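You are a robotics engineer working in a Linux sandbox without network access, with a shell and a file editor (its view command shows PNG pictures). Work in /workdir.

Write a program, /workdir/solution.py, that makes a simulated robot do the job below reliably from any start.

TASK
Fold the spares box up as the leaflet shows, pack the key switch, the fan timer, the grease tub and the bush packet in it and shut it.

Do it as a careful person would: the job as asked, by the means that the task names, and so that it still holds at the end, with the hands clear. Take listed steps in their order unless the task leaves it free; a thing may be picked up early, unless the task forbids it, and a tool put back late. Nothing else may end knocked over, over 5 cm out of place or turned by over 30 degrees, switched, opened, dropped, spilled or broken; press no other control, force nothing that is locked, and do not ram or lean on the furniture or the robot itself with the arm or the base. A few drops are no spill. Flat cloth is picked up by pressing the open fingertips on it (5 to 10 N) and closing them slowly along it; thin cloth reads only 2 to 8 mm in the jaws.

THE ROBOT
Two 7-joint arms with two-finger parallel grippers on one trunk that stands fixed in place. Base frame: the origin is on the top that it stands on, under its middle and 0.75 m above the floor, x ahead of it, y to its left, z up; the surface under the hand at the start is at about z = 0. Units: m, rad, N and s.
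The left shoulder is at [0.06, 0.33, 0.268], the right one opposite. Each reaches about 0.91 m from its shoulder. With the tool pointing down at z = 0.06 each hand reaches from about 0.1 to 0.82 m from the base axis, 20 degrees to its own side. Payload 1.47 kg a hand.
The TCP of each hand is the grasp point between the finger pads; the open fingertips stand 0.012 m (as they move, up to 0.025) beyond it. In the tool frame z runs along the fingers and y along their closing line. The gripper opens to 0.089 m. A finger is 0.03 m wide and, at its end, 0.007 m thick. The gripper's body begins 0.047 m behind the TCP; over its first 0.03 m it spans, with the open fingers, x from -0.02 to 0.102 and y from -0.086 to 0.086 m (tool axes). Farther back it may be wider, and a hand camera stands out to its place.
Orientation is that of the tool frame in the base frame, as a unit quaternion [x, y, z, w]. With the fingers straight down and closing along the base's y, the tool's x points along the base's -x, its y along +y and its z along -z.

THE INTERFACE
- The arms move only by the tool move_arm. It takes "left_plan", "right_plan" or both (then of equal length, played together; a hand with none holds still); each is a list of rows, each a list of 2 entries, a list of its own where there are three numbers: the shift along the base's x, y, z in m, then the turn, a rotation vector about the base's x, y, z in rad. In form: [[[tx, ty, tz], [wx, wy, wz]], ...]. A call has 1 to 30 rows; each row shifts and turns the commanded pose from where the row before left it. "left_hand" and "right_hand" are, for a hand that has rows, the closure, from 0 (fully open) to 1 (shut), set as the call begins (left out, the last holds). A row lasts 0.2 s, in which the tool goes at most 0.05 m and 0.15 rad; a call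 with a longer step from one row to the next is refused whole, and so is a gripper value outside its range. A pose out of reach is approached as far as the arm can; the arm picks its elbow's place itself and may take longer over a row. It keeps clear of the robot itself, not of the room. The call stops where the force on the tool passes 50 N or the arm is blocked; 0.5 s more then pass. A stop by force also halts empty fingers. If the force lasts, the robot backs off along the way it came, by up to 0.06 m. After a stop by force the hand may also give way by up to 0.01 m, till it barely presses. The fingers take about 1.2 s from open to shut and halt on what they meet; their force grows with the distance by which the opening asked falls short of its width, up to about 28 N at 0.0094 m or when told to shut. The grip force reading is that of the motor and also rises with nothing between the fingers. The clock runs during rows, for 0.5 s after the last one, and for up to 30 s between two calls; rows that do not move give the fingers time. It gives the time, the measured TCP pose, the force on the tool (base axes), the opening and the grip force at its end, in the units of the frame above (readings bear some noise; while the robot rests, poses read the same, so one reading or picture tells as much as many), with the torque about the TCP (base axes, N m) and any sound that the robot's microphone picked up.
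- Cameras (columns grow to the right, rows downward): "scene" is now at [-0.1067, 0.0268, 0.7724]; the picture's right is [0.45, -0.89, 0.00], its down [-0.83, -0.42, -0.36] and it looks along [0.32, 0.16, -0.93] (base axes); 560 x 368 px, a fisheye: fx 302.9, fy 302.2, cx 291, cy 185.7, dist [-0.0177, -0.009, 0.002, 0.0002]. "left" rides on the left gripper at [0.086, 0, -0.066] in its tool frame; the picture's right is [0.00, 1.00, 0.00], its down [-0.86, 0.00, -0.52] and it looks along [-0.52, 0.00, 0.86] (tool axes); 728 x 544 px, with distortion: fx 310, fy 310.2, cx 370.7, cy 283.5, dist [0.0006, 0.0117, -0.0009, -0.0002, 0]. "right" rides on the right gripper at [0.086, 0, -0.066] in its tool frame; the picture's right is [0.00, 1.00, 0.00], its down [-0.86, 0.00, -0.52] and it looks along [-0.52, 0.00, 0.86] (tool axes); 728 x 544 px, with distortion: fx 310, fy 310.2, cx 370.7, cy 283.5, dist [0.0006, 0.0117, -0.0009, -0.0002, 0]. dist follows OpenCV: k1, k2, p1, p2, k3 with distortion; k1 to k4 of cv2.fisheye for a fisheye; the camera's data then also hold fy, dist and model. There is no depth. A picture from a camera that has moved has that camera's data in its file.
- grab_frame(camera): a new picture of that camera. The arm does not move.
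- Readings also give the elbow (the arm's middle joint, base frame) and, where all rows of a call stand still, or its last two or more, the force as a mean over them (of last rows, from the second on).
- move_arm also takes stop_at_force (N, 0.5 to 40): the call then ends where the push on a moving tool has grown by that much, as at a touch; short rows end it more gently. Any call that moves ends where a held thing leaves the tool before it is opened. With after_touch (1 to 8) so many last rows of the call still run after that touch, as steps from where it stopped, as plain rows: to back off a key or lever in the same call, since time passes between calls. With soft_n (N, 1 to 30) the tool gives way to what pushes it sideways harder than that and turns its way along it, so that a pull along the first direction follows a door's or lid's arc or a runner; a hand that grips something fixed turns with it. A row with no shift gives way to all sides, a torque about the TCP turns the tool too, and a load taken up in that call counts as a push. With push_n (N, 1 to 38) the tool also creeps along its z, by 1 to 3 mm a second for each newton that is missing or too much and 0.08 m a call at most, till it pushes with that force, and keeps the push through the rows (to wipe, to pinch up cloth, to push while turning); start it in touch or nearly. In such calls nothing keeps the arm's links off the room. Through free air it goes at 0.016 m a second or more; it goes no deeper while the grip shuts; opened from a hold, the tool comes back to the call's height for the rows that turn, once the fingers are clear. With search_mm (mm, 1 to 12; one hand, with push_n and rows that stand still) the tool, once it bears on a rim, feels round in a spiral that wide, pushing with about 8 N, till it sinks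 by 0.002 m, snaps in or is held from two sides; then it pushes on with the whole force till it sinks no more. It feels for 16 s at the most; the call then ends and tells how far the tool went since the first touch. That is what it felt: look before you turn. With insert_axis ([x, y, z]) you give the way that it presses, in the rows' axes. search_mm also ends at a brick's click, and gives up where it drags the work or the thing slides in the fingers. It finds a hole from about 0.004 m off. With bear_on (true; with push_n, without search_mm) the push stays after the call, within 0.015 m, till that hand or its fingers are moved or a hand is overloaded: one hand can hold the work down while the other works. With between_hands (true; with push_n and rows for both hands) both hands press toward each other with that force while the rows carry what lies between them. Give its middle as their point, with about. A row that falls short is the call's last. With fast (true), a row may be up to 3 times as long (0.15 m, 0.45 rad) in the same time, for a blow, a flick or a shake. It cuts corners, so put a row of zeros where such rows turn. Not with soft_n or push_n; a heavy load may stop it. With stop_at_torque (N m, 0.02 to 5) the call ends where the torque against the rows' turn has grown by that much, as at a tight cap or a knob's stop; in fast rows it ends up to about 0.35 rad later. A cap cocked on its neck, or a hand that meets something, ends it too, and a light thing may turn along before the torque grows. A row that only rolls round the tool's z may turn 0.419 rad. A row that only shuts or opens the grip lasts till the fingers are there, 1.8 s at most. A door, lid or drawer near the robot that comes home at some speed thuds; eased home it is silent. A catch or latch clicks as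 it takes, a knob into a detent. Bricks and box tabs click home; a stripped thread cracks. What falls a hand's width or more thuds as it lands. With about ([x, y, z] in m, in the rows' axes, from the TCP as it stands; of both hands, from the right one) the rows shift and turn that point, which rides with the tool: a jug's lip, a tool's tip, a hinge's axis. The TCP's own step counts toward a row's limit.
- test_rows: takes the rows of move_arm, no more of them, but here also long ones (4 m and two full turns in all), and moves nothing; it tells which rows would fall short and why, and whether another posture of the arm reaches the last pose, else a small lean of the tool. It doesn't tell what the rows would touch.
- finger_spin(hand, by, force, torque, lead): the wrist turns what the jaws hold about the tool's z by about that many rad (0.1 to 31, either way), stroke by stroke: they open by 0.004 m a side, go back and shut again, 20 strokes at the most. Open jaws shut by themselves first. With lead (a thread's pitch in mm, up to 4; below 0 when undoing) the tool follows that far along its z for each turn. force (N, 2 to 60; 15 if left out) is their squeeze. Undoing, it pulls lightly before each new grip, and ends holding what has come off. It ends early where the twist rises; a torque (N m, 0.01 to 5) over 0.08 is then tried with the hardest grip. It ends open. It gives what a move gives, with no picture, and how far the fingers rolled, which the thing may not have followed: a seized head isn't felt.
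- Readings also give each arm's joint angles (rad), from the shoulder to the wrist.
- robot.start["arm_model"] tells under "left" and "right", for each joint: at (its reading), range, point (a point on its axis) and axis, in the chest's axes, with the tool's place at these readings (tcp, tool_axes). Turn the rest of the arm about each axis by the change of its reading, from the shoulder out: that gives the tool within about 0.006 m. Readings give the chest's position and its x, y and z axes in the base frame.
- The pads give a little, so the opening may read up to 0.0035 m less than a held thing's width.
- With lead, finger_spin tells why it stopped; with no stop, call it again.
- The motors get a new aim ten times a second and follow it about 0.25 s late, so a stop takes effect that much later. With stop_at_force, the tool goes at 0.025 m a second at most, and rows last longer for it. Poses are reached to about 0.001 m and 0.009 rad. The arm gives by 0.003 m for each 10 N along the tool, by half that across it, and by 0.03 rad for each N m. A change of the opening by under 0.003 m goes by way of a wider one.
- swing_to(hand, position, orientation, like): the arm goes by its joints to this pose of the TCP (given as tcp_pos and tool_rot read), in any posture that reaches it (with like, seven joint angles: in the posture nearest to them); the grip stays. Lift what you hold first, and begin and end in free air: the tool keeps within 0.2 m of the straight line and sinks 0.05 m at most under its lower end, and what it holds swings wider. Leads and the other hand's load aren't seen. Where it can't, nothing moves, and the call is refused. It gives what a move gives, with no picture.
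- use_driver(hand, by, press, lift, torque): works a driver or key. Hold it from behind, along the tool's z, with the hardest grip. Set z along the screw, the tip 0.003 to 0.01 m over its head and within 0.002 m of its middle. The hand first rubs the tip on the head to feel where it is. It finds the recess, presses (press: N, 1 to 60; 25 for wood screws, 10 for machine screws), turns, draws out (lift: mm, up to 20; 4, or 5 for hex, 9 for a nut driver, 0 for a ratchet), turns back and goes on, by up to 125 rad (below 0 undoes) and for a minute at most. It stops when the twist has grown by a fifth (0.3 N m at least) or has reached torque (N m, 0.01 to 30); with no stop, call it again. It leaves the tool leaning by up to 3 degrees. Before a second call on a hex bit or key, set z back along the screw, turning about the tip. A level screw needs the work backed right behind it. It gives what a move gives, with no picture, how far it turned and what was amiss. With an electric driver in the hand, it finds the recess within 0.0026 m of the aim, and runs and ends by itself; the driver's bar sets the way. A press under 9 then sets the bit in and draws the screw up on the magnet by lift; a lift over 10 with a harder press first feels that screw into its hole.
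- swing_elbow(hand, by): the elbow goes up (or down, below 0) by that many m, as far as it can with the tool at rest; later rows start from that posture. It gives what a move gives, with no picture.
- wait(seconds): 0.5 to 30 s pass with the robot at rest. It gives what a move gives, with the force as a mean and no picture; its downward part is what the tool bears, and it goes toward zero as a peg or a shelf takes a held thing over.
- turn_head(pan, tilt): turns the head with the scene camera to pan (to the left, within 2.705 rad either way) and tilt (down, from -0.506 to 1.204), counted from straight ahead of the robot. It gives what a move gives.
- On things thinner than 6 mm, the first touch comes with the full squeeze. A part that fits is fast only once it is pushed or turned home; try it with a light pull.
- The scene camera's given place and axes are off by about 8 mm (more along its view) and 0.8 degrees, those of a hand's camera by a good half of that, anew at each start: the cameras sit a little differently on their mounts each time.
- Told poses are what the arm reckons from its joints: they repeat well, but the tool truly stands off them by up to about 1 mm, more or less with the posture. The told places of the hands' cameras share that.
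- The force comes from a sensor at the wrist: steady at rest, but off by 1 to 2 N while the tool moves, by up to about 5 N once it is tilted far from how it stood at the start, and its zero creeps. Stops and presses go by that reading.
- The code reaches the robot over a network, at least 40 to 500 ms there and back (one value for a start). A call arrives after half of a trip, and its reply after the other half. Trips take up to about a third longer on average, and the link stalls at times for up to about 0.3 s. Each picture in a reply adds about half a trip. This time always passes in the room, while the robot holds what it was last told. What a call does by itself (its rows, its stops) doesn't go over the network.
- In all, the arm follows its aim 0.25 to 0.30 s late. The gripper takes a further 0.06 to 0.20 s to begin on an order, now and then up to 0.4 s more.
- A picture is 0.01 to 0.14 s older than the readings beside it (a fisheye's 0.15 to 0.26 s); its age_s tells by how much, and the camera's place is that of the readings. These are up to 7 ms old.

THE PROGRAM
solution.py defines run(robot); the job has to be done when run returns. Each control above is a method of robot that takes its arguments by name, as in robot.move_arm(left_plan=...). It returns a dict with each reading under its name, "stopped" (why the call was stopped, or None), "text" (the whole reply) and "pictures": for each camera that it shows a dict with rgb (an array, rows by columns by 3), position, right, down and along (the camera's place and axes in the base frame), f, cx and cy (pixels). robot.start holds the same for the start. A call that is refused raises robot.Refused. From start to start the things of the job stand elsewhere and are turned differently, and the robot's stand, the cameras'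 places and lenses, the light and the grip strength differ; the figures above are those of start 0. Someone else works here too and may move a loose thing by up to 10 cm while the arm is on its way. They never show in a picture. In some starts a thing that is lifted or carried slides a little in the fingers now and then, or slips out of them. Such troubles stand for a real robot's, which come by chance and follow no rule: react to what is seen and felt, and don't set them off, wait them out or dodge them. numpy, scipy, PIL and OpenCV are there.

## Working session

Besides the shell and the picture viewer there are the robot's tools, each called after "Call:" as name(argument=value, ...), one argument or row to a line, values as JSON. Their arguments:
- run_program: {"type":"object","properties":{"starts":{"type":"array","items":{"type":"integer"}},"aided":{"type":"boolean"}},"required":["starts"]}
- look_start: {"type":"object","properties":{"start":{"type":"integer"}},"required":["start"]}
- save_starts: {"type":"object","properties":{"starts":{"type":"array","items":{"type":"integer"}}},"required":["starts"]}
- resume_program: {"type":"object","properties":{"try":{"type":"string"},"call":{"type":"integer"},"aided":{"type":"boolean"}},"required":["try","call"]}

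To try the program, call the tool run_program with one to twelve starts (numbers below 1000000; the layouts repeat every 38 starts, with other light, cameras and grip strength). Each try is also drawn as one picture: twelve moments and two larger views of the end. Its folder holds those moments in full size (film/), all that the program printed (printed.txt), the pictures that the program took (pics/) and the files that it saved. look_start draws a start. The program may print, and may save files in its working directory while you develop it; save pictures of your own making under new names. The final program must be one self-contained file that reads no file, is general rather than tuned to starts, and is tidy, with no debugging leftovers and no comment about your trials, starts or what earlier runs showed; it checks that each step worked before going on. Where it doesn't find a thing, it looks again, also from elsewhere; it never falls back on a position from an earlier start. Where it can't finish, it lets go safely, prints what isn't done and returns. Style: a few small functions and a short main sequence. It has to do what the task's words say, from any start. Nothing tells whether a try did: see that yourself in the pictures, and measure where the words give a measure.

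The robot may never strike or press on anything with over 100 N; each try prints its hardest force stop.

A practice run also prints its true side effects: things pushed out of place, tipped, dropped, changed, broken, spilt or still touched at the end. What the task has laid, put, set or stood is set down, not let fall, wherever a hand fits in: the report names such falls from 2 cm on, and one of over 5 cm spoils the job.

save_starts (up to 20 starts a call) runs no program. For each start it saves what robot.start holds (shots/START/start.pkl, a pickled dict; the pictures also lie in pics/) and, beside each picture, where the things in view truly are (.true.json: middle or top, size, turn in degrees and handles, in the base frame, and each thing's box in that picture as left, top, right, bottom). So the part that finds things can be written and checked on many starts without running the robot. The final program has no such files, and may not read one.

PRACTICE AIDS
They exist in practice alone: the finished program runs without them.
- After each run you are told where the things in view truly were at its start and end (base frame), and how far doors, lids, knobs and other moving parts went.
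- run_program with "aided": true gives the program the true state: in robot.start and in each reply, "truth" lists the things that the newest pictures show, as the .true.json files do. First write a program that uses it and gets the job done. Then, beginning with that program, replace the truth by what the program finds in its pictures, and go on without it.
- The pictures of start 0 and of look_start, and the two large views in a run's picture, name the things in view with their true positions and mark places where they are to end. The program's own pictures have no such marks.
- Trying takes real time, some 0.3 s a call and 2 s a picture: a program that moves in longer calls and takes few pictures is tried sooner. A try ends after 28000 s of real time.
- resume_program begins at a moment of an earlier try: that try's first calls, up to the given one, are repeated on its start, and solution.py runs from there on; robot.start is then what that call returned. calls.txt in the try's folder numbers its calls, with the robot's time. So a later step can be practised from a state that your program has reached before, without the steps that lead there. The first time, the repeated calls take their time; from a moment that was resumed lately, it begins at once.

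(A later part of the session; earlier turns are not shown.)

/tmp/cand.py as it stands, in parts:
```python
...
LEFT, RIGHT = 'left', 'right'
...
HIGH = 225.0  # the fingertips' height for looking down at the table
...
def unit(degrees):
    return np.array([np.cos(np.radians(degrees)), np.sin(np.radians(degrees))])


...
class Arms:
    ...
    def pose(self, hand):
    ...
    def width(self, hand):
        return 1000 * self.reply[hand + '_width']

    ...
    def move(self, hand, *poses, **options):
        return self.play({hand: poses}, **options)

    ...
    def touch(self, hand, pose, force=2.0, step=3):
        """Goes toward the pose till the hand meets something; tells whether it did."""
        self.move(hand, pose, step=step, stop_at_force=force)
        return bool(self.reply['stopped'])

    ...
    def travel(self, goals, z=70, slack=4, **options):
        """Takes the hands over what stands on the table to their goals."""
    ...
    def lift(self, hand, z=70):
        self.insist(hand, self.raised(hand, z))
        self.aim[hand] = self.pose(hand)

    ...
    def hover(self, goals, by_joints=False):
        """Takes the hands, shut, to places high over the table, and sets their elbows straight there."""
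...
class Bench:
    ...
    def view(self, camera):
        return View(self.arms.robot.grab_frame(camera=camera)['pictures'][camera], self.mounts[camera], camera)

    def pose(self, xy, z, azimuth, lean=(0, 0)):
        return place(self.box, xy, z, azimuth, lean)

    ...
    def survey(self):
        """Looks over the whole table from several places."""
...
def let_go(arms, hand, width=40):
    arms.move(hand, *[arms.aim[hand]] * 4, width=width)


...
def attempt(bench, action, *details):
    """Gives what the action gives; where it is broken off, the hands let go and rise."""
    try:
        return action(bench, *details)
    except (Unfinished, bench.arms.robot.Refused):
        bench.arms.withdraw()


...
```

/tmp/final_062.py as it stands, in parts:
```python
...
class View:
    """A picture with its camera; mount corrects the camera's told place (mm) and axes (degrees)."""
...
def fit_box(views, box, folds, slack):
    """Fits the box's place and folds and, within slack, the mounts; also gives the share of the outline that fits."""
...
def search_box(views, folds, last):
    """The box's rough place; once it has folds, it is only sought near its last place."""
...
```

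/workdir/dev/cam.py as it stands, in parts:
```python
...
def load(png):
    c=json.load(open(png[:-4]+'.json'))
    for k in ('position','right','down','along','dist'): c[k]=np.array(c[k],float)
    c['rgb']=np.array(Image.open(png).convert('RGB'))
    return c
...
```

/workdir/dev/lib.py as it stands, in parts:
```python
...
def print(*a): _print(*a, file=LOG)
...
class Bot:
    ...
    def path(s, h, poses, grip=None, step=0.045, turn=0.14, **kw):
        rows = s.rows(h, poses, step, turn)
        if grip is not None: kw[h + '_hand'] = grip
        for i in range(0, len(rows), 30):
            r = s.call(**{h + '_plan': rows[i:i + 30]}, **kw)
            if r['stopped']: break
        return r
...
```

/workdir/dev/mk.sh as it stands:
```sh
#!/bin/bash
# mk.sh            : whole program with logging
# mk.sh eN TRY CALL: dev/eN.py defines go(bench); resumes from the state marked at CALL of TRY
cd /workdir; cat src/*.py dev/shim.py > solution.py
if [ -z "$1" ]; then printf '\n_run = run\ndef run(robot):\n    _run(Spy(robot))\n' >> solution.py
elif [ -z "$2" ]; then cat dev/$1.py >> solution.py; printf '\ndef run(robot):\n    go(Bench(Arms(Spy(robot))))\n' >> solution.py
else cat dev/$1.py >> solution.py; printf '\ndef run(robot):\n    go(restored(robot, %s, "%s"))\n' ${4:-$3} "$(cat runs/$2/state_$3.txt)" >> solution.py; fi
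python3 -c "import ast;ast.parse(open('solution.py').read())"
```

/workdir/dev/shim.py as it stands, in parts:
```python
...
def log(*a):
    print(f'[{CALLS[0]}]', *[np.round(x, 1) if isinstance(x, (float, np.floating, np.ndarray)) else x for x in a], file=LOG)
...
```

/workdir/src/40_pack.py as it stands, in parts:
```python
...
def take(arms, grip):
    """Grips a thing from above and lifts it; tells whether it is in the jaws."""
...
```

```bash
cd /workdir; sed -n 1,117p src/10_motion.py | grep -n "def \|^[A-Z]" ; grep -n "def log" -A8 dev/shim.py; grep -n "def mark" -A10 dev/shim.py; grep -n "def truly" -A8 dev/shim.py; grep -n "class Spy" -A28 dev/shim.py
cat > /tmp/cal.py <<'E'
import sys, numpy as np
sys.path[:0]=['/tmp','/workdir/dev']
import final_062 as S
from cam import load
d='/workdir/runs/061_start1043/pics/'
views=[S.View(load(d+k+'_left.png'),np.zeros(6),'left') for k in ('101','104','109')]
g=S.search_box(views,{},None)
print(g,S.fit_box(views,g,{},3),list(np.round(views[0].mount,3)))
E
python3 /tmp/cal.py
```

```text
3:Lengths are in mm and angles in degrees. A place on the table is (x, y, yaw). A hand's pose is (x, y, z) of its
13:LEFT, RIGHT = 'left', 'right'
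14:OTHER = {LEFT: RIGHT, RIGHT: LEFT}
15:BASES = {LEFT: np.array([60, 330]), RIGHT: np.array([60, -330])}
16:TIP = 24.0  # from the TCP to the ends of the shut fingers
17:HALF_FINGER = 15.4  # half of a finger's width
18:WRIST = 271.0  # from the fingertips to the wrist
19:NEAREST = 215.0  # the least distance of a wrist from its arm's base
20:HIGH = 225.0  # the fingertips' height for looking down at the table
21:CARRY = 72.0  # the fingertips' height for carrying a thing over the box's walls
30:def unit(degrees):
34:def distance(points, point):
38:def turned(points, degrees):
43:def heading(hand, xy):
49:def lack(hand, xy):
54:def kept_off(hand, pose):
58:def lean_off(hand, xy):
62:def lean_turn(lean):
66:def attitude(pose):
70:def tcp(pose):
74:def place(frame, xy, z, azimuth, lean=(0, 0)):
79:def shortening(width):
84:def row_count(span, step, turn):
89:def rows(poses):
98:    def __init__(self, robot):
102:    def pose(self, hand):
112:    def force(self, hand):
115:    def width(self, hand):
7:def log(*a):
8-    print(f'[{CALLS[0]}]', *[np.round(x, 1) if isinstance(x, (float, np.floating, np.ndarray)) else x for x in a], file=LOG)
9-class Spy:
10-    def __init__(s, r, first=0): s.r = r; s.start = r.start; s.Refused = r.Refused; CALLS[0] = first; s.note(r.start)
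11-    def note(s, r):
12-        CLOCK[0] = r.get('clock', CLOCK[0])
13-        for t in r.get('truth') or []: TRUTH[t['name'].replace('spares box ', '')] = t; FRESH[t['name'].replace('spares box ', '')] = CALLS[0]
14-    def __getattr__(s, name):
15-        def f(**kw):
37:def mark(bench, name):
38-    log('==', name, f't={CLOCK[0]:.0f}')
39-    state = dict(bench.__dict__, arms=None, room=np.clip(bench.room, -120, 120).astype(np.int8), aim=bench.arms.aim)
40-    open(f'state_{CALLS[0]}.txt', 'w').write(base64.b64encode(zlib.compress(pickle.dumps(state))).decode())
41-def restored(robot, call, text):
42-    bench = Bench(Arms(Spy(robot, call))); state = pickle.loads(zlib.decompress(base64.b64decode(text))); state.pop('aim')
43-    bench.__dict__.update(state, arms=bench.arms, room=state['room'].astype(float)); return bench
44-def truly(name, pose):
45-    t = TRUTH.get(name)
46-    if t and pose is not None:
47-        d = turned(np.array(t['centre'][:2]) * 1000 - pose[:2], -pose[3]); per = THINGS[name].period
44:def truly(name, pose):
45-    t = TRUTH.get(name)
46-    if t and pose is not None:
47-        d = turned(np.array(t['centre'][:2]) * 1000 - pose[:2], -pose[3]); per = THINGS[name].period
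48-        log('  truly', name, 'along/across', d, 'yaw', (t['yaw'] - pose[3] + per / 2) % per - per / 2, 'z', t['foot_top_z'], 'tilt', t['tilt'], 'age', CALLS[0] - FRESH[name])
9:class Spy:
10-    def __init__(s, r, first=0): s.r = r; s.start = r.start; s.Refused = r.Refused; CALLS[0] = first; s.note(r.start)
11-    def note(s, r):
12-        CLOCK[0] = r.get('clock', CLOCK[0])
13-        for t in r.get('truth') or []: TRUTH[t['name'].replace('spares box ', '')] = t; FRESH[t['name'].replace('spares box ', '')] = CALLS[0]
14-    def __getattr__(s, name):
15-        def f(**kw):
16-            r = getattr(s.r, name)(**kw); CALLS[0] += 1; s.note(r)
17-            print(json.dumps(dict({k: v for k, v in r.items() if k not in ('pictures', 'text', 'arm_model')}, call=CALLS[0], name=name, opts={k: v for k, v in kw.items() if 'plan' not in k}), default=lambda o: o.tolist()), file=RAW)
18-            if name != 'grab_frame':
19-                for l in r['text'].split('\n'):
20-                    if l and not l.startswith(('clock', 'left_', 'right_', 'chest', 'head', 'left joints', 'right joints')) and 'changed by as much as was asked' not in l and 'stops so far' not in l: log('  >', l[:200])
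21-            return r
22-        return f
23-SHORT = {'left side': 'far side', 'right side': 'near side', 'left front ear': 'far front ear', 'right front ear': 'near front ear', 'left back ear': 'far back ear', 'right back ear': 'near back ear', 'front wall': 'front wall', 'wall top': 'wall top', 'inner wall': 'inner wall',
24-         'back wall': 'back wall', 'lid': 'lid', 'left lid wing': 'far wing', 'right lid wing': 'near wing', 'lid flap': 'tuck'}
25-def abbr(n): return ''.join(w[0] for w in n.split()).upper()
26-def true_folds(age=3): return {SHORT[n]: t['now'] for n, t in TRUTH.items() if n in SHORT and CALLS[0] - FRESH[n] <= age}
27-def snap(arms, cam, quiet=False):
28-    arms.robot.grab_frame(camera=cam)
29-    if not quiet: log('   snap', true_box(), *[f'{abbr(n)}={a:.0f}' for n, a in sorted(true_folds(0).items()) if abs(a) > 0.9 and n in ('back wall', 'lid', 'tuck', 'far wing', 'near wing', 'wall top')])
30-    return True
31-def true_box():
32-    t = TRUTH.get('spares box')
33-    return np.array([t['centre'][0] * 1000, t['centre'][1] * 1000, t['yaw'] % 360 - 180]) if t else np.zeros(3)
34-def report(bench, box, folds, quality):
35-    T = true_folds(); err = box - true_box(); err[2] = (err[2] + 180) % 360 - 180
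36-    log(f'  fit q={100 * quality:.0f}', box, 'err', err if TRUTH else '', *[f'{abbr(n)}={folds.get(n, 0):.0f}/{T[n]:.0f}' if n in T else f'{abbr(n)}={folds[n]:.0f}' for n in PANELS if folds.get(n) or abs(T.get(n, 0)) > 2])
37-def mark(bench, name):
[304. 192.  -3.] (array([303.6880982 , 192.60050965,   0.48402715]), {}, np.float64(0.9602888086642599)) [np.float64(-7.467), np.float64(0.086), np.float64(-3.93), np.float64(-0.3), np.float64(-0.41), np.float64(-0.117)]
```

```bash
cd /workdir; cat > dev/e21.py <<'E'
def go(bench):
    arms = bench.arms
    bench.mounts[LEFT] = np.array([-7.467, 0.086, -3.93, -0.3, -0.41, -0.117])
    bench.survey()
    bench.box = np.array([352., 199, 0]); bench.look = lambda: None
    az, spot = -80, np.array([385., 385])
    u = unit(az)
    g = np.array([252, 566, 15, az + 60, *(10 * unit(az + 60))])
    arms.hover({LEFT: np.array([252, 566, HIGH, az + 60, 0, 0]), RIGHT: np.array([370, -150, HIGH, -90, 0, 0])})
    arms.travel({LEFT: g + [0, 0, 46, 0, 0, 0]}, z=130, width=66)
    log('took', take(arms, g))
    arms.move(LEFT, np.array([*spot, 100, az, *(10 * u)]), np.array([*spot, 100, az, *(-66 * u)]))
    arms.touch(LEFT, np.array([*spot, 20, az, *(-66 * u)]), force=4, step=5); log('set', arms.pose(LEFT), arms.width(LEFT))
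    let_go(arms, LEFT, 68); arms.lift(LEFT, 130)
    arms.move(LEFT, np.array([*spot, 160, az, 0, 0])); bench.view(LEFT)
    t = TRUTH['grease tub']; log(t)
    g = np.array([*(1000 * np.array(t['centre'][:2])), 14, az, *(17 * u)])
    arms.travel({LEFT: g + [0, 0, 46, 0, 0, 0]}, z=130, width=68)
    log('took', take(arms, g))
    arms.move(LEFT, np.array([*spot, 100, az, *(17 * u)]), np.array([*spot, 100, az, *(-66 * u)]))
    arms.touch(LEFT, np.array([*spot, 19, az, *(-66 * u)]), force=4, step=5); log('set', arms.pose(LEFT), arms.width(LEFT))
    let_go(arms, LEFT, 68); arms.lift(LEFT, 130)
    arms.move(LEFT, np.array([*spot, HIGH, az, 0, 0])); bench.view(LEFT); log(TRUTH['grease tub'])
    bench.lost['grease tub'] = np.array([370., 350, 72, 90, 0, 0])
    for tries in (1, 2, 3):
        done = attempt(bench, pack, 'grease tub', tries); log('packed', done)
        if done: break
    bench.view(LEFT); log(TRUTH['grease tub'])
E
bash dev/mk.sh e21; head -6 dev/shim.py
```

```text
# ---- development shim
import json, pickle, base64, zlib, traceback
np.set_printoptions(precision=1, suppress=True, linewidth=170)
LOG = open('log.txt', 'w', buffering=1); RAW = open('raw.txt', 'w', buffering=1)
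CALLS = [0]; CLOCK = [0]; TRUTH = {}; FRESH = {}
```

Call:
run_program(
  starts=[1043],
  aided=true,
)

```text
start 1043: the program crashed; ended at 87 s after 44 calls; force stops 0; side effects: none; picture: runs/063_start1043/film.png
truly, at the start (base frame, m): spares box middle [0.187, 0.155, 0.002], turned -110.0 degrees; key switch middle [0.152, 0.638, 0.022], turned -86.0 degrees; spares box inside top [0.188, 0.154, 0.003], turned -110.0 degrees; fan timer middle [0.24, 0.66, 0.024], turned -86.0 degrees; grease tub middle [0.252, 0.566, 0.022], turned -86.0 degrees; bush packet middle [0.164, 0.542, 0.019], turned 4.0 degrees; spares box lid middle [0.359, 0.093, 0.002], turned to 0.0 degrees (shut 90.0, open 0.0); spares box right lid wing middle [0.328, -0.001, 0.002], turned to 0.0 degrees (shut 90.0, open 0.0); spares box back wall middle [0.275, 0.123, 0.002], turned to -0.0 degrees (shut 90.0, open 0.0); spares box right back ear middle [0.238, 0.021, 0.002], turned to 0.0 degrees (shut 90.0, open 0.0); rim cap middle [0.442, 0.07, 0.645], turned -90.0 degrees; rim cap middle [0.442, 0.025, 0.645], turned -90.0 degrees; spares tray middle [0.204, 0.607, 0.007], turned -86.0 degrees; spares box lid flap middle [0.438, 0.064, 0.002], turned to 0.0 degrees (shut 90.0, open 0.0); rim cap middle [0.442, -0.02, 0.645], turned -90.0 degrees; spares box left lid wing middle [0.395, 0.185, 0.002], turned to 0.0 degrees (shut 90.0, open 0.0)
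truly, at the end (base frame, m): spares box middle [0.187, 0.155, 0.002], turned -110.0 degrees; key switch middle [0.152, 0.638, 0.022], turned -86.0 degrees; spares box inside top [0.188, 0.154, 0.003], turned -110.0 degrees; fan timer middle [0.24, 0.66, 0.024], turned -86.0 degrees; grease tub middle [0.382, 0.392, 0.014], turned 165.0 degrees; bush packet middle [0.164, 0.542, 0.019], turned 4.0 degrees; blue work shorts middle [0.39, -0.255, 0.029], its own corners (two of the hem, then the upper outer ends) [[0.356, -0.301, 0.002], [0.452, -0.29, 0.001], [0.458, -0.296, 0.035], [0.391, -0.342, 0.001]], the middle of its top edge [0.479, -0.244, 0.055], 24% lying open; spares box right lid wing middle [0.328, -0.001, 0.002], turned to 0.0 degrees (shut 90.0, open 0.0); spares box left back ear middle [0.312, 0.226, 0.002], turned to 0.0 degrees (shut 90.0, open 0.0); spares box left lid wing middle [0.395, 0.185, 0.002], turned to 0.0 degrees (shut 90.0, open 0.0); spares box left side middle [0.223, 0.258, 0.002], turned to 0.0 degrees (shut 90.0, open 0.0); box leaflet middle [0.611, 0.207, 0.133], turned -89.0 degrees; spares box right back ear middle [0.238, 0.021, 0.002], turned to 0.0 degrees (shut 90.0, open 0.0); spares box lid flap middle [0.438, 0.064, 0.002], turned to 0.0 degrees (shut 90.0, open 0.0); spares box lid middle [0.359, 0.093, 0.002], turned to 0.0 degrees (shut 90.0, open 0.0); spares box left front ear middle [0.132, 0.29, 0.002], turned to -0.0 degrees (shut 90.0, open 0.0)
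truly, parts that move: spares box lid turns from 90 (shut) to 0 (open) degrees: 0 at the start, 0 to 0 on the way, 0 at the end; spares box right lid wing turns from 90 (shut) to 0 (open) degrees: 0 at the start, 0 to 0 on the way, 0 at the end; spares box back wall turns from 90 (shut) to 0 (open) degrees: -0 at the start, -0 to -0 on the way, -0 at the end; spares box right back ear turns from 90 (shut) to 0 (open) degrees: 0 at the start, 0 to 0 on the way, 0 at the end; spares box lid flap turns from 90 (shut) to 0 (open) degrees: 0 at the start, 0 to 0 on the way, 0 at the end; spares box left lid wing turns from 90 (shut) to 0 (open) degrees: 0 at the start, 0 to 0 on the way, 0 at the end; spares box right side turns from 90 (shut) to 0 (open) degrees: 0 at the start, 0 to 0 on the way, 0 at the end; spares box left back ear turns from 90 (shut) to 0 (open) degrees: 0 at the start, 0 to 0 on the way, 0 at the end
Traceback (most recent call last):
  File "solution.py", line 1474, in run
    go(Bench(Arms(Spy(robot))))
    ~~^^^^^^^^^^^^^^^^^^^^^^^^^
  File "solution.py", line 1469, in go
    done = attempt(bench, pack, 'grease tub', tries); log('packed', done)
  File "solution.py", line 1173, in attempt
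    return action(bench, *details)
  File "solution.py", line 1336, in pack
    mark(bench, name)
    ~~~~^^^^^^^^^^^^^
  File "solution.py", line 1435, in mark
    open(f'state_{CALLS[0]}.txt', 'w').write(base64.b64encode(zlib.compress(pickle.dumps(state))).decode())
                                                                            ~~~~~~~~~~~~^^^^^^^
AttributeError: Can't get local object 'go.<locals>.<lambda>'
```

```bash
cd /workdir; cp /tmp/final_062.py solution.py; ls runs/063_start1043; cat runs/063_start1043/printed.txt runs/063_start1043/log*.txt | cut -c1-330
```

```text
calls.txt
film
film.png
log.txt
pics
printed.txt
raw.txt
solution.py
state_44.txt
Traceback (most recent call last):
  File "solution.py", line 1474, in run
    go(Bench(Arms(Spy(robot))))
    ~~^^^^^^^^^^^^^^^^^^^^^^^^^
  File "solution.py", line 1469, in go
    done = attempt(bench, pack, 'grease tub', tries); log('packed', done)
  File "solution.py", line 1173, in attempt
    return action(bench, *details)
  File "solution.py", line 1336, in pack
    mark(bench, name)
    ~~~~^^^^^^^^^^^^^
  File "solution.py", line 1435, in mark
    open(f'state_{CALLS[0]}.txt', 'w').write(base64.b64encode(zlib.compress(pickle.dumps(state))).decode())
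                                                                            ~~~~~~~~~~~~^^^^^^^
AttributeError: Can't get local object 'go.<locals>.<lambda>'
[19] survey [176. 152.  69.] [187. 155.  70.] [204. 596.  10.]
[25] down [252.  566.   15.  -20.    9.4  -3.4] 17.7 [-0.4  0.   0.3]
[26] grip 45.5 [-0.3  0.1  0.3]
[27] took True
[29] set [384.9 384.9  21.2 -79.9 -11.6  64.9] 45.5
[33] {'name': 'grease tub', 'centre': [0.385, 0.389, 0.022], 'size': [0.046, 0.046, 0.028], 'yaw': -166.0, 'tilt': 83, 'foot_top_z': [-0.011, 0.054]}
[36] down [385.  389.   14.  -80.    3.  -16.7] 18.2 [-0.1 -0.2  0.1]
[37] grip 45.1 [-0.2  0.   0.3]
[38] took True
[40] set [384.3 385.7  18.4 -80.1 -11.7  65.2] 45.1
[44] {'name': 'grease tub', 'centre': [0.382, 0.392, 0.014], 'size': [0.046, 0.046, 0.028], 'yaw': 165.0, 'tilt': 180, 'foot_top_z': [0.0, 0.028]}
[44] == grease tub t=86
```

```bash
cd /workdir; sed -i 's/bench.look = lambda: None/Bench.look = lambda self: None/' dev/e21.py; bash dev/mk.sh e21
```

```text
(no output)
```

Call:
run_program(
  starts=[1043],
  aided=true,
)

```text
start 1043: the program ran to its end; ended at 123 s after 66 calls; force stops 0; side effects: none; picture: runs/064_start1043/film.png
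truly, at the start (base frame, m): spares box middle [0.187, 0.155, 0.002], turned -110.0 degrees; key switch middle [0.152, 0.638, 0.022], turned -86.0 degrees; spares box inside top [0.188, 0.154, 0.003], turned -110.0 degrees; fan timer middle [0.24, 0.66, 0.024], turned -86.0 degrees; grease tub middle [0.252, 0.566, 0.022], turned -86.0 degrees; bush packet middle [0.164, 0.542, 0.019], turned 4.0 degrees; spares box lid middle [0.359, 0.093, 0.002], turned to 0.0 degrees (shut 90.0, open 0.0); spares box right lid wing middle [0.328, -0.001, 0.002], turned to 0.0 degrees (shut 90.0, open 0.0); spares box back wall middle [0.275, 0.123, 0.002], turned to -0.0 degrees (shut 90.0, open 0.0); spares box right back ear middle [0.238, 0.021, 0.002], turned to 0.0 degrees (shut 90.0, open 0.0); rim cap middle [0.442, 0.07, 0.645], turned -90.0 degrees; rim cap middle [0.442, 0.025, 0.645], turned -90.0 degrees; spares tray middle [0.204, 0.607, 0.007], turned -86.0 degrees; spares box lid flap middle [0.438, 0.064, 0.002], turned to 0.0 degrees (shut 90.0, open 0.0); rim cap middle [0.442, -0.02, 0.645], turned -90.0 degrees; spares box left lid wing middle [0.395, 0.185, 0.002], turned to 0.0 degrees (shut 90.0, open 0.0)
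truly, at the end (base frame, m): spares box middle [0.187, 0.155, 0.002], turned -110.0 degrees; key switch middle [0.152, 0.638, 0.022], turned -86.0 degrees; spares box inside top [0.188, 0.154, 0.003], turned -110.0 degrees; fan timer middle [0.24, 0.66, 0.024], turned -86.0 degrees; grease tub middle [0.347, 0.215, 0.017], turned 143.0 degrees; bush packet middle [0.164, 0.542, 0.019], turned 4.0 degrees; spares box left back ear middle [0.312, 0.226, 0.002], turned to -0.1 degrees (shut 90.0, open 0.0); spares box left lid wing middle [0.395, 0.185, 0.002], turned to -0.1 degrees (shut 90.0, open 0.0); spares box right lid wing middle [0.328, -0.001, 0.002], turned to -0.0 degrees (shut 90.0, open 0.0); spares box back wall middle [0.275, 0.123, 0.002], turned to -0.1 degrees (shut 90.0, open 0.0); blue work shorts middle [0.39, -0.255, 0.029], its own corners (two of the hem, then the upper outer ends) [[0.356, -0.301, 0.002], [0.452, -0.29, 0.001], [0.458, -0.296, 0.035], [0.391, -0.342, 0.001]], the middle of its top edge [0.479, -0.244, 0.055], 24% lying open; spares box lid middle [0.359, 0.093, 0.002], turned to 0.1 degrees (shut 90.0, open 0.0); spares box left side middle [0.223, 0.258, 0.002], turned to -0.1 degrees (shut 90.0, open 0.0); spares box lid flap middle [0.438, 0.064, 0.002], turned to -0.0 degrees (shut 90.0, open 0.0); spares box right back ear middle [0.238, 0.021, 0.002], turned to -0.0 degrees (shut 90.0, open 0.0); box leaflet middle [0.611, 0.207, 0.133], turned -89.0 degrees
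truly, parts that move: spares box lid turns from 90 (shut) to 0 (open) degrees: 0 at the start, 0 to 0.1 on the way, 0.1 at the end; spares box right lid wing turns from 90 (shut) to 0 (open) degrees: 0 at the start, 0 to 0 on the way, -0 at the end; spares box back wall turns from 90 (shut) to 0 (open) degrees: -0 at the start, -0.1 to -0 on the way, -0.1 at the end; spares box right back ear turns from 90 (shut) to 0 (open) degrees: 0 at the start, 0 to 0 on the way, -0 at the end; spares box lid flap turns from 90 (shut) to 0 (open) degrees: 0 at the start, 0 to 0 on the way, -0 at the end; spares box left lid wing turns from 90 (shut) to 0 (open) degrees: 0 at the start, -0.1 to 0 on the way, -0.1 at the end; spares box right side turns from 90 (shut) to 0 (open) degrees: 0 at the start, 0 to 0 on the way, 0 at the end; spares box left back ear turns from 90 (shut) to 0 (open) degrees: 0 at the start, -0.1 to 0 on the way, -0.1 at the end
```

```bash
cd /workdir; cp /tmp/final_062.py solution.py; ls runs/064_start1043/pics/*.png | tail -12; cat runs/064_start1043/printed.txt runs/064_start1043/log*.txt | cut -c1-330
```

```text
runs/064_start1043/pics/014_right.png
runs/064_start1043/pics/015_scene.png
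runs/064_start1043/pics/021_left.png
runs/064_start1043/pics/022_right.png
runs/064_start1043/pics/041_left.png
runs/064_start1043/pics/056_left.png
runs/064_start1043/pics/061_left.png
runs/064_start1043/pics/064_left.png
runs/064_start1043/pics/068_left.png
runs/064_start1043/pics/072_left.png
runs/064_start1043/pics/074_left.png
runs/064_start1043/pics/084_left.png
[18] survey [176. 152.  69.] [187. 155.  70.] [204. 596.   8.]
[24] down [252.  566.   15.  -20.    9.4  -3.4] 18.4 [-0.1  0.3 -0.2]
[25] grip 45.5 [-0.2  0.1  0.3]
[26] took True
[28] set [384.1 384.7  21.4 -79.5 -11.6  65.1] 45.5
[32] {'name': 'grease tub', 'centre': [0.382, 0.39, 0.022], 'size': [0.046, 0.046, 0.028], 'yaw': -167.0, 'tilt': 83, 'foot_top_z': [-0.01, 0.054]}
[35] down [382.  390.   14.  -80.    3.  -16.7] 18.6 [-0.1 -0.2  0.1]
[36] grip 45.5 [0.  0.  0.3]
[37] took True
[39] set [385.4 384.4  19.1 -79.5 -11.9  65.3] 45.5
[43] {'name': 'grease tub', 'centre': [0.386, 0.389, 0.014], 'size': [0.046, 0.046, 0.028], 'yaw': 168.0, 'tilt': 180, 'foot_top_z': [0.0, 0.028]}
[43] == grease tub t=87
[47]   thing [388. 376.  25.] 10.1
[50]   thing [384. 388.  25.] 80.3
[53]   thing [368. 388. 170.] 12.5
[56]   thing [384. 392.  25.] 88.5
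[58]   still 83.7
[58]   truly grease tub along/across [-3.6 -0.5] yaw -7.0 z [0.0, 0.028] tilt 180 age 0
[59] down [384. 392.   9. 115.   0.   0.] 9.3 [-0.3 -0.1 -0.1]
[60] grip 42.5 [-0.3 -0.2  0.2]
[62] carried 42.5 [-0.8 -0.1 -0.5] [347.2 217.8  72.7  89.8  -0.1  -0.1]
[63] set 3.5 42.5 [ 0.  -0.5  0.6]
[65]   truly grease tub along/across [-3. -0.] yaw -7.0 z [0.003, 0.031] tilt 180 age 0
[65] packed True
[66] {'name': 'grease tub', 'centre': [0.347, 0.215, 0.017], 'size': [0.046, 0.046, 0.028], 'yaw': 143.0, 'tilt': 180, 'foot_top_z': [0.003, 0.031]}
```

```bash
cd /workdir; cmp solution.py runs/062_start1520/solution.py && echo "same file as batch"; grep -nE "log\(|snap\(|truth|open\(|TRUTH|start ?[0-9]" solution.py; sed -n 1,12p solution.py; python3 - <<'E'
from PIL import Image, ImageDraw
import glob
ds=sorted(glob.glob('runs/062_start*'))
im=Image.new('RGB',(4*360,3*324))
for i,d in enumerate(ds):
    p=sorted(glob.glob(d+'/pics/*_left.png'))[-1]
    c=Image.open(p).crop((200,100,540,406)).resize((360,324))
    ImageDraw.Draw(c).text((5,5),d[-4:],fill='red')
    im.paste(c,((i%4)*360,(i//4)*324))
im.save('/tmp/e062.png')
E
```

```text
same file as batch
298:        red, green, blue = np.log(self.rgb + 8).transpose(2, 0, 1)
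"""Folds the spares box, packs the four things in it and shuts it.

Lengths are in mm and angles in degrees. A place on the table is (x, y, yaw). A hand's pose is (x, y, z) of its
shut fingertips, the azimuth of its camera side, and its lean from upright toward x and toward y.
"""
from collections import namedtuple

import cv2
import numpy as np
from scipy import ndimage
from scipy.spatial.transform import Rotation
```

View /tmp/e062.png

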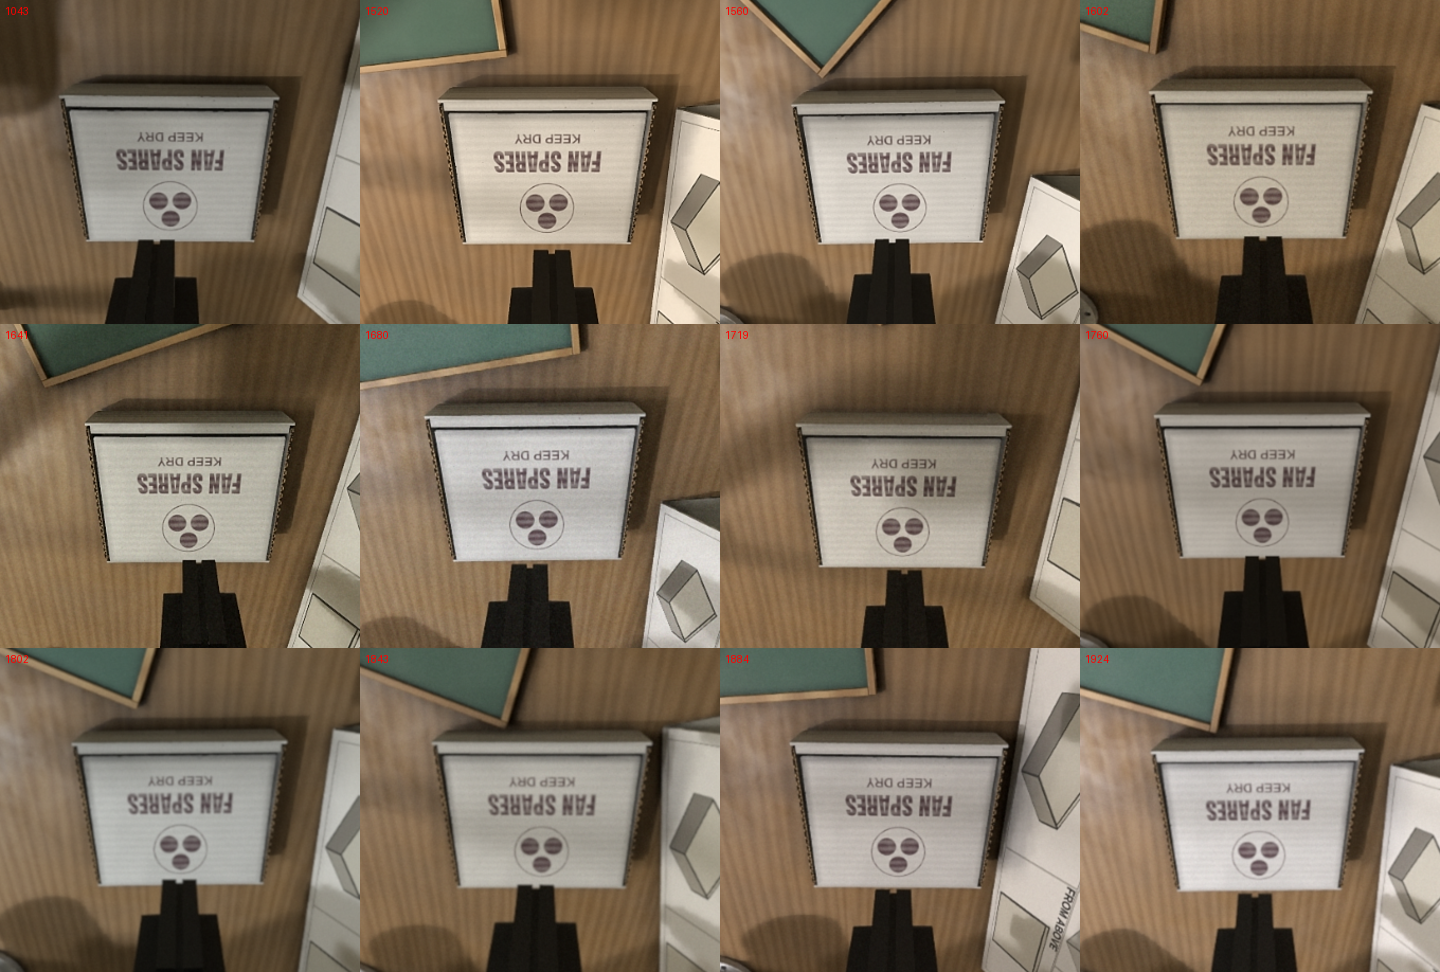

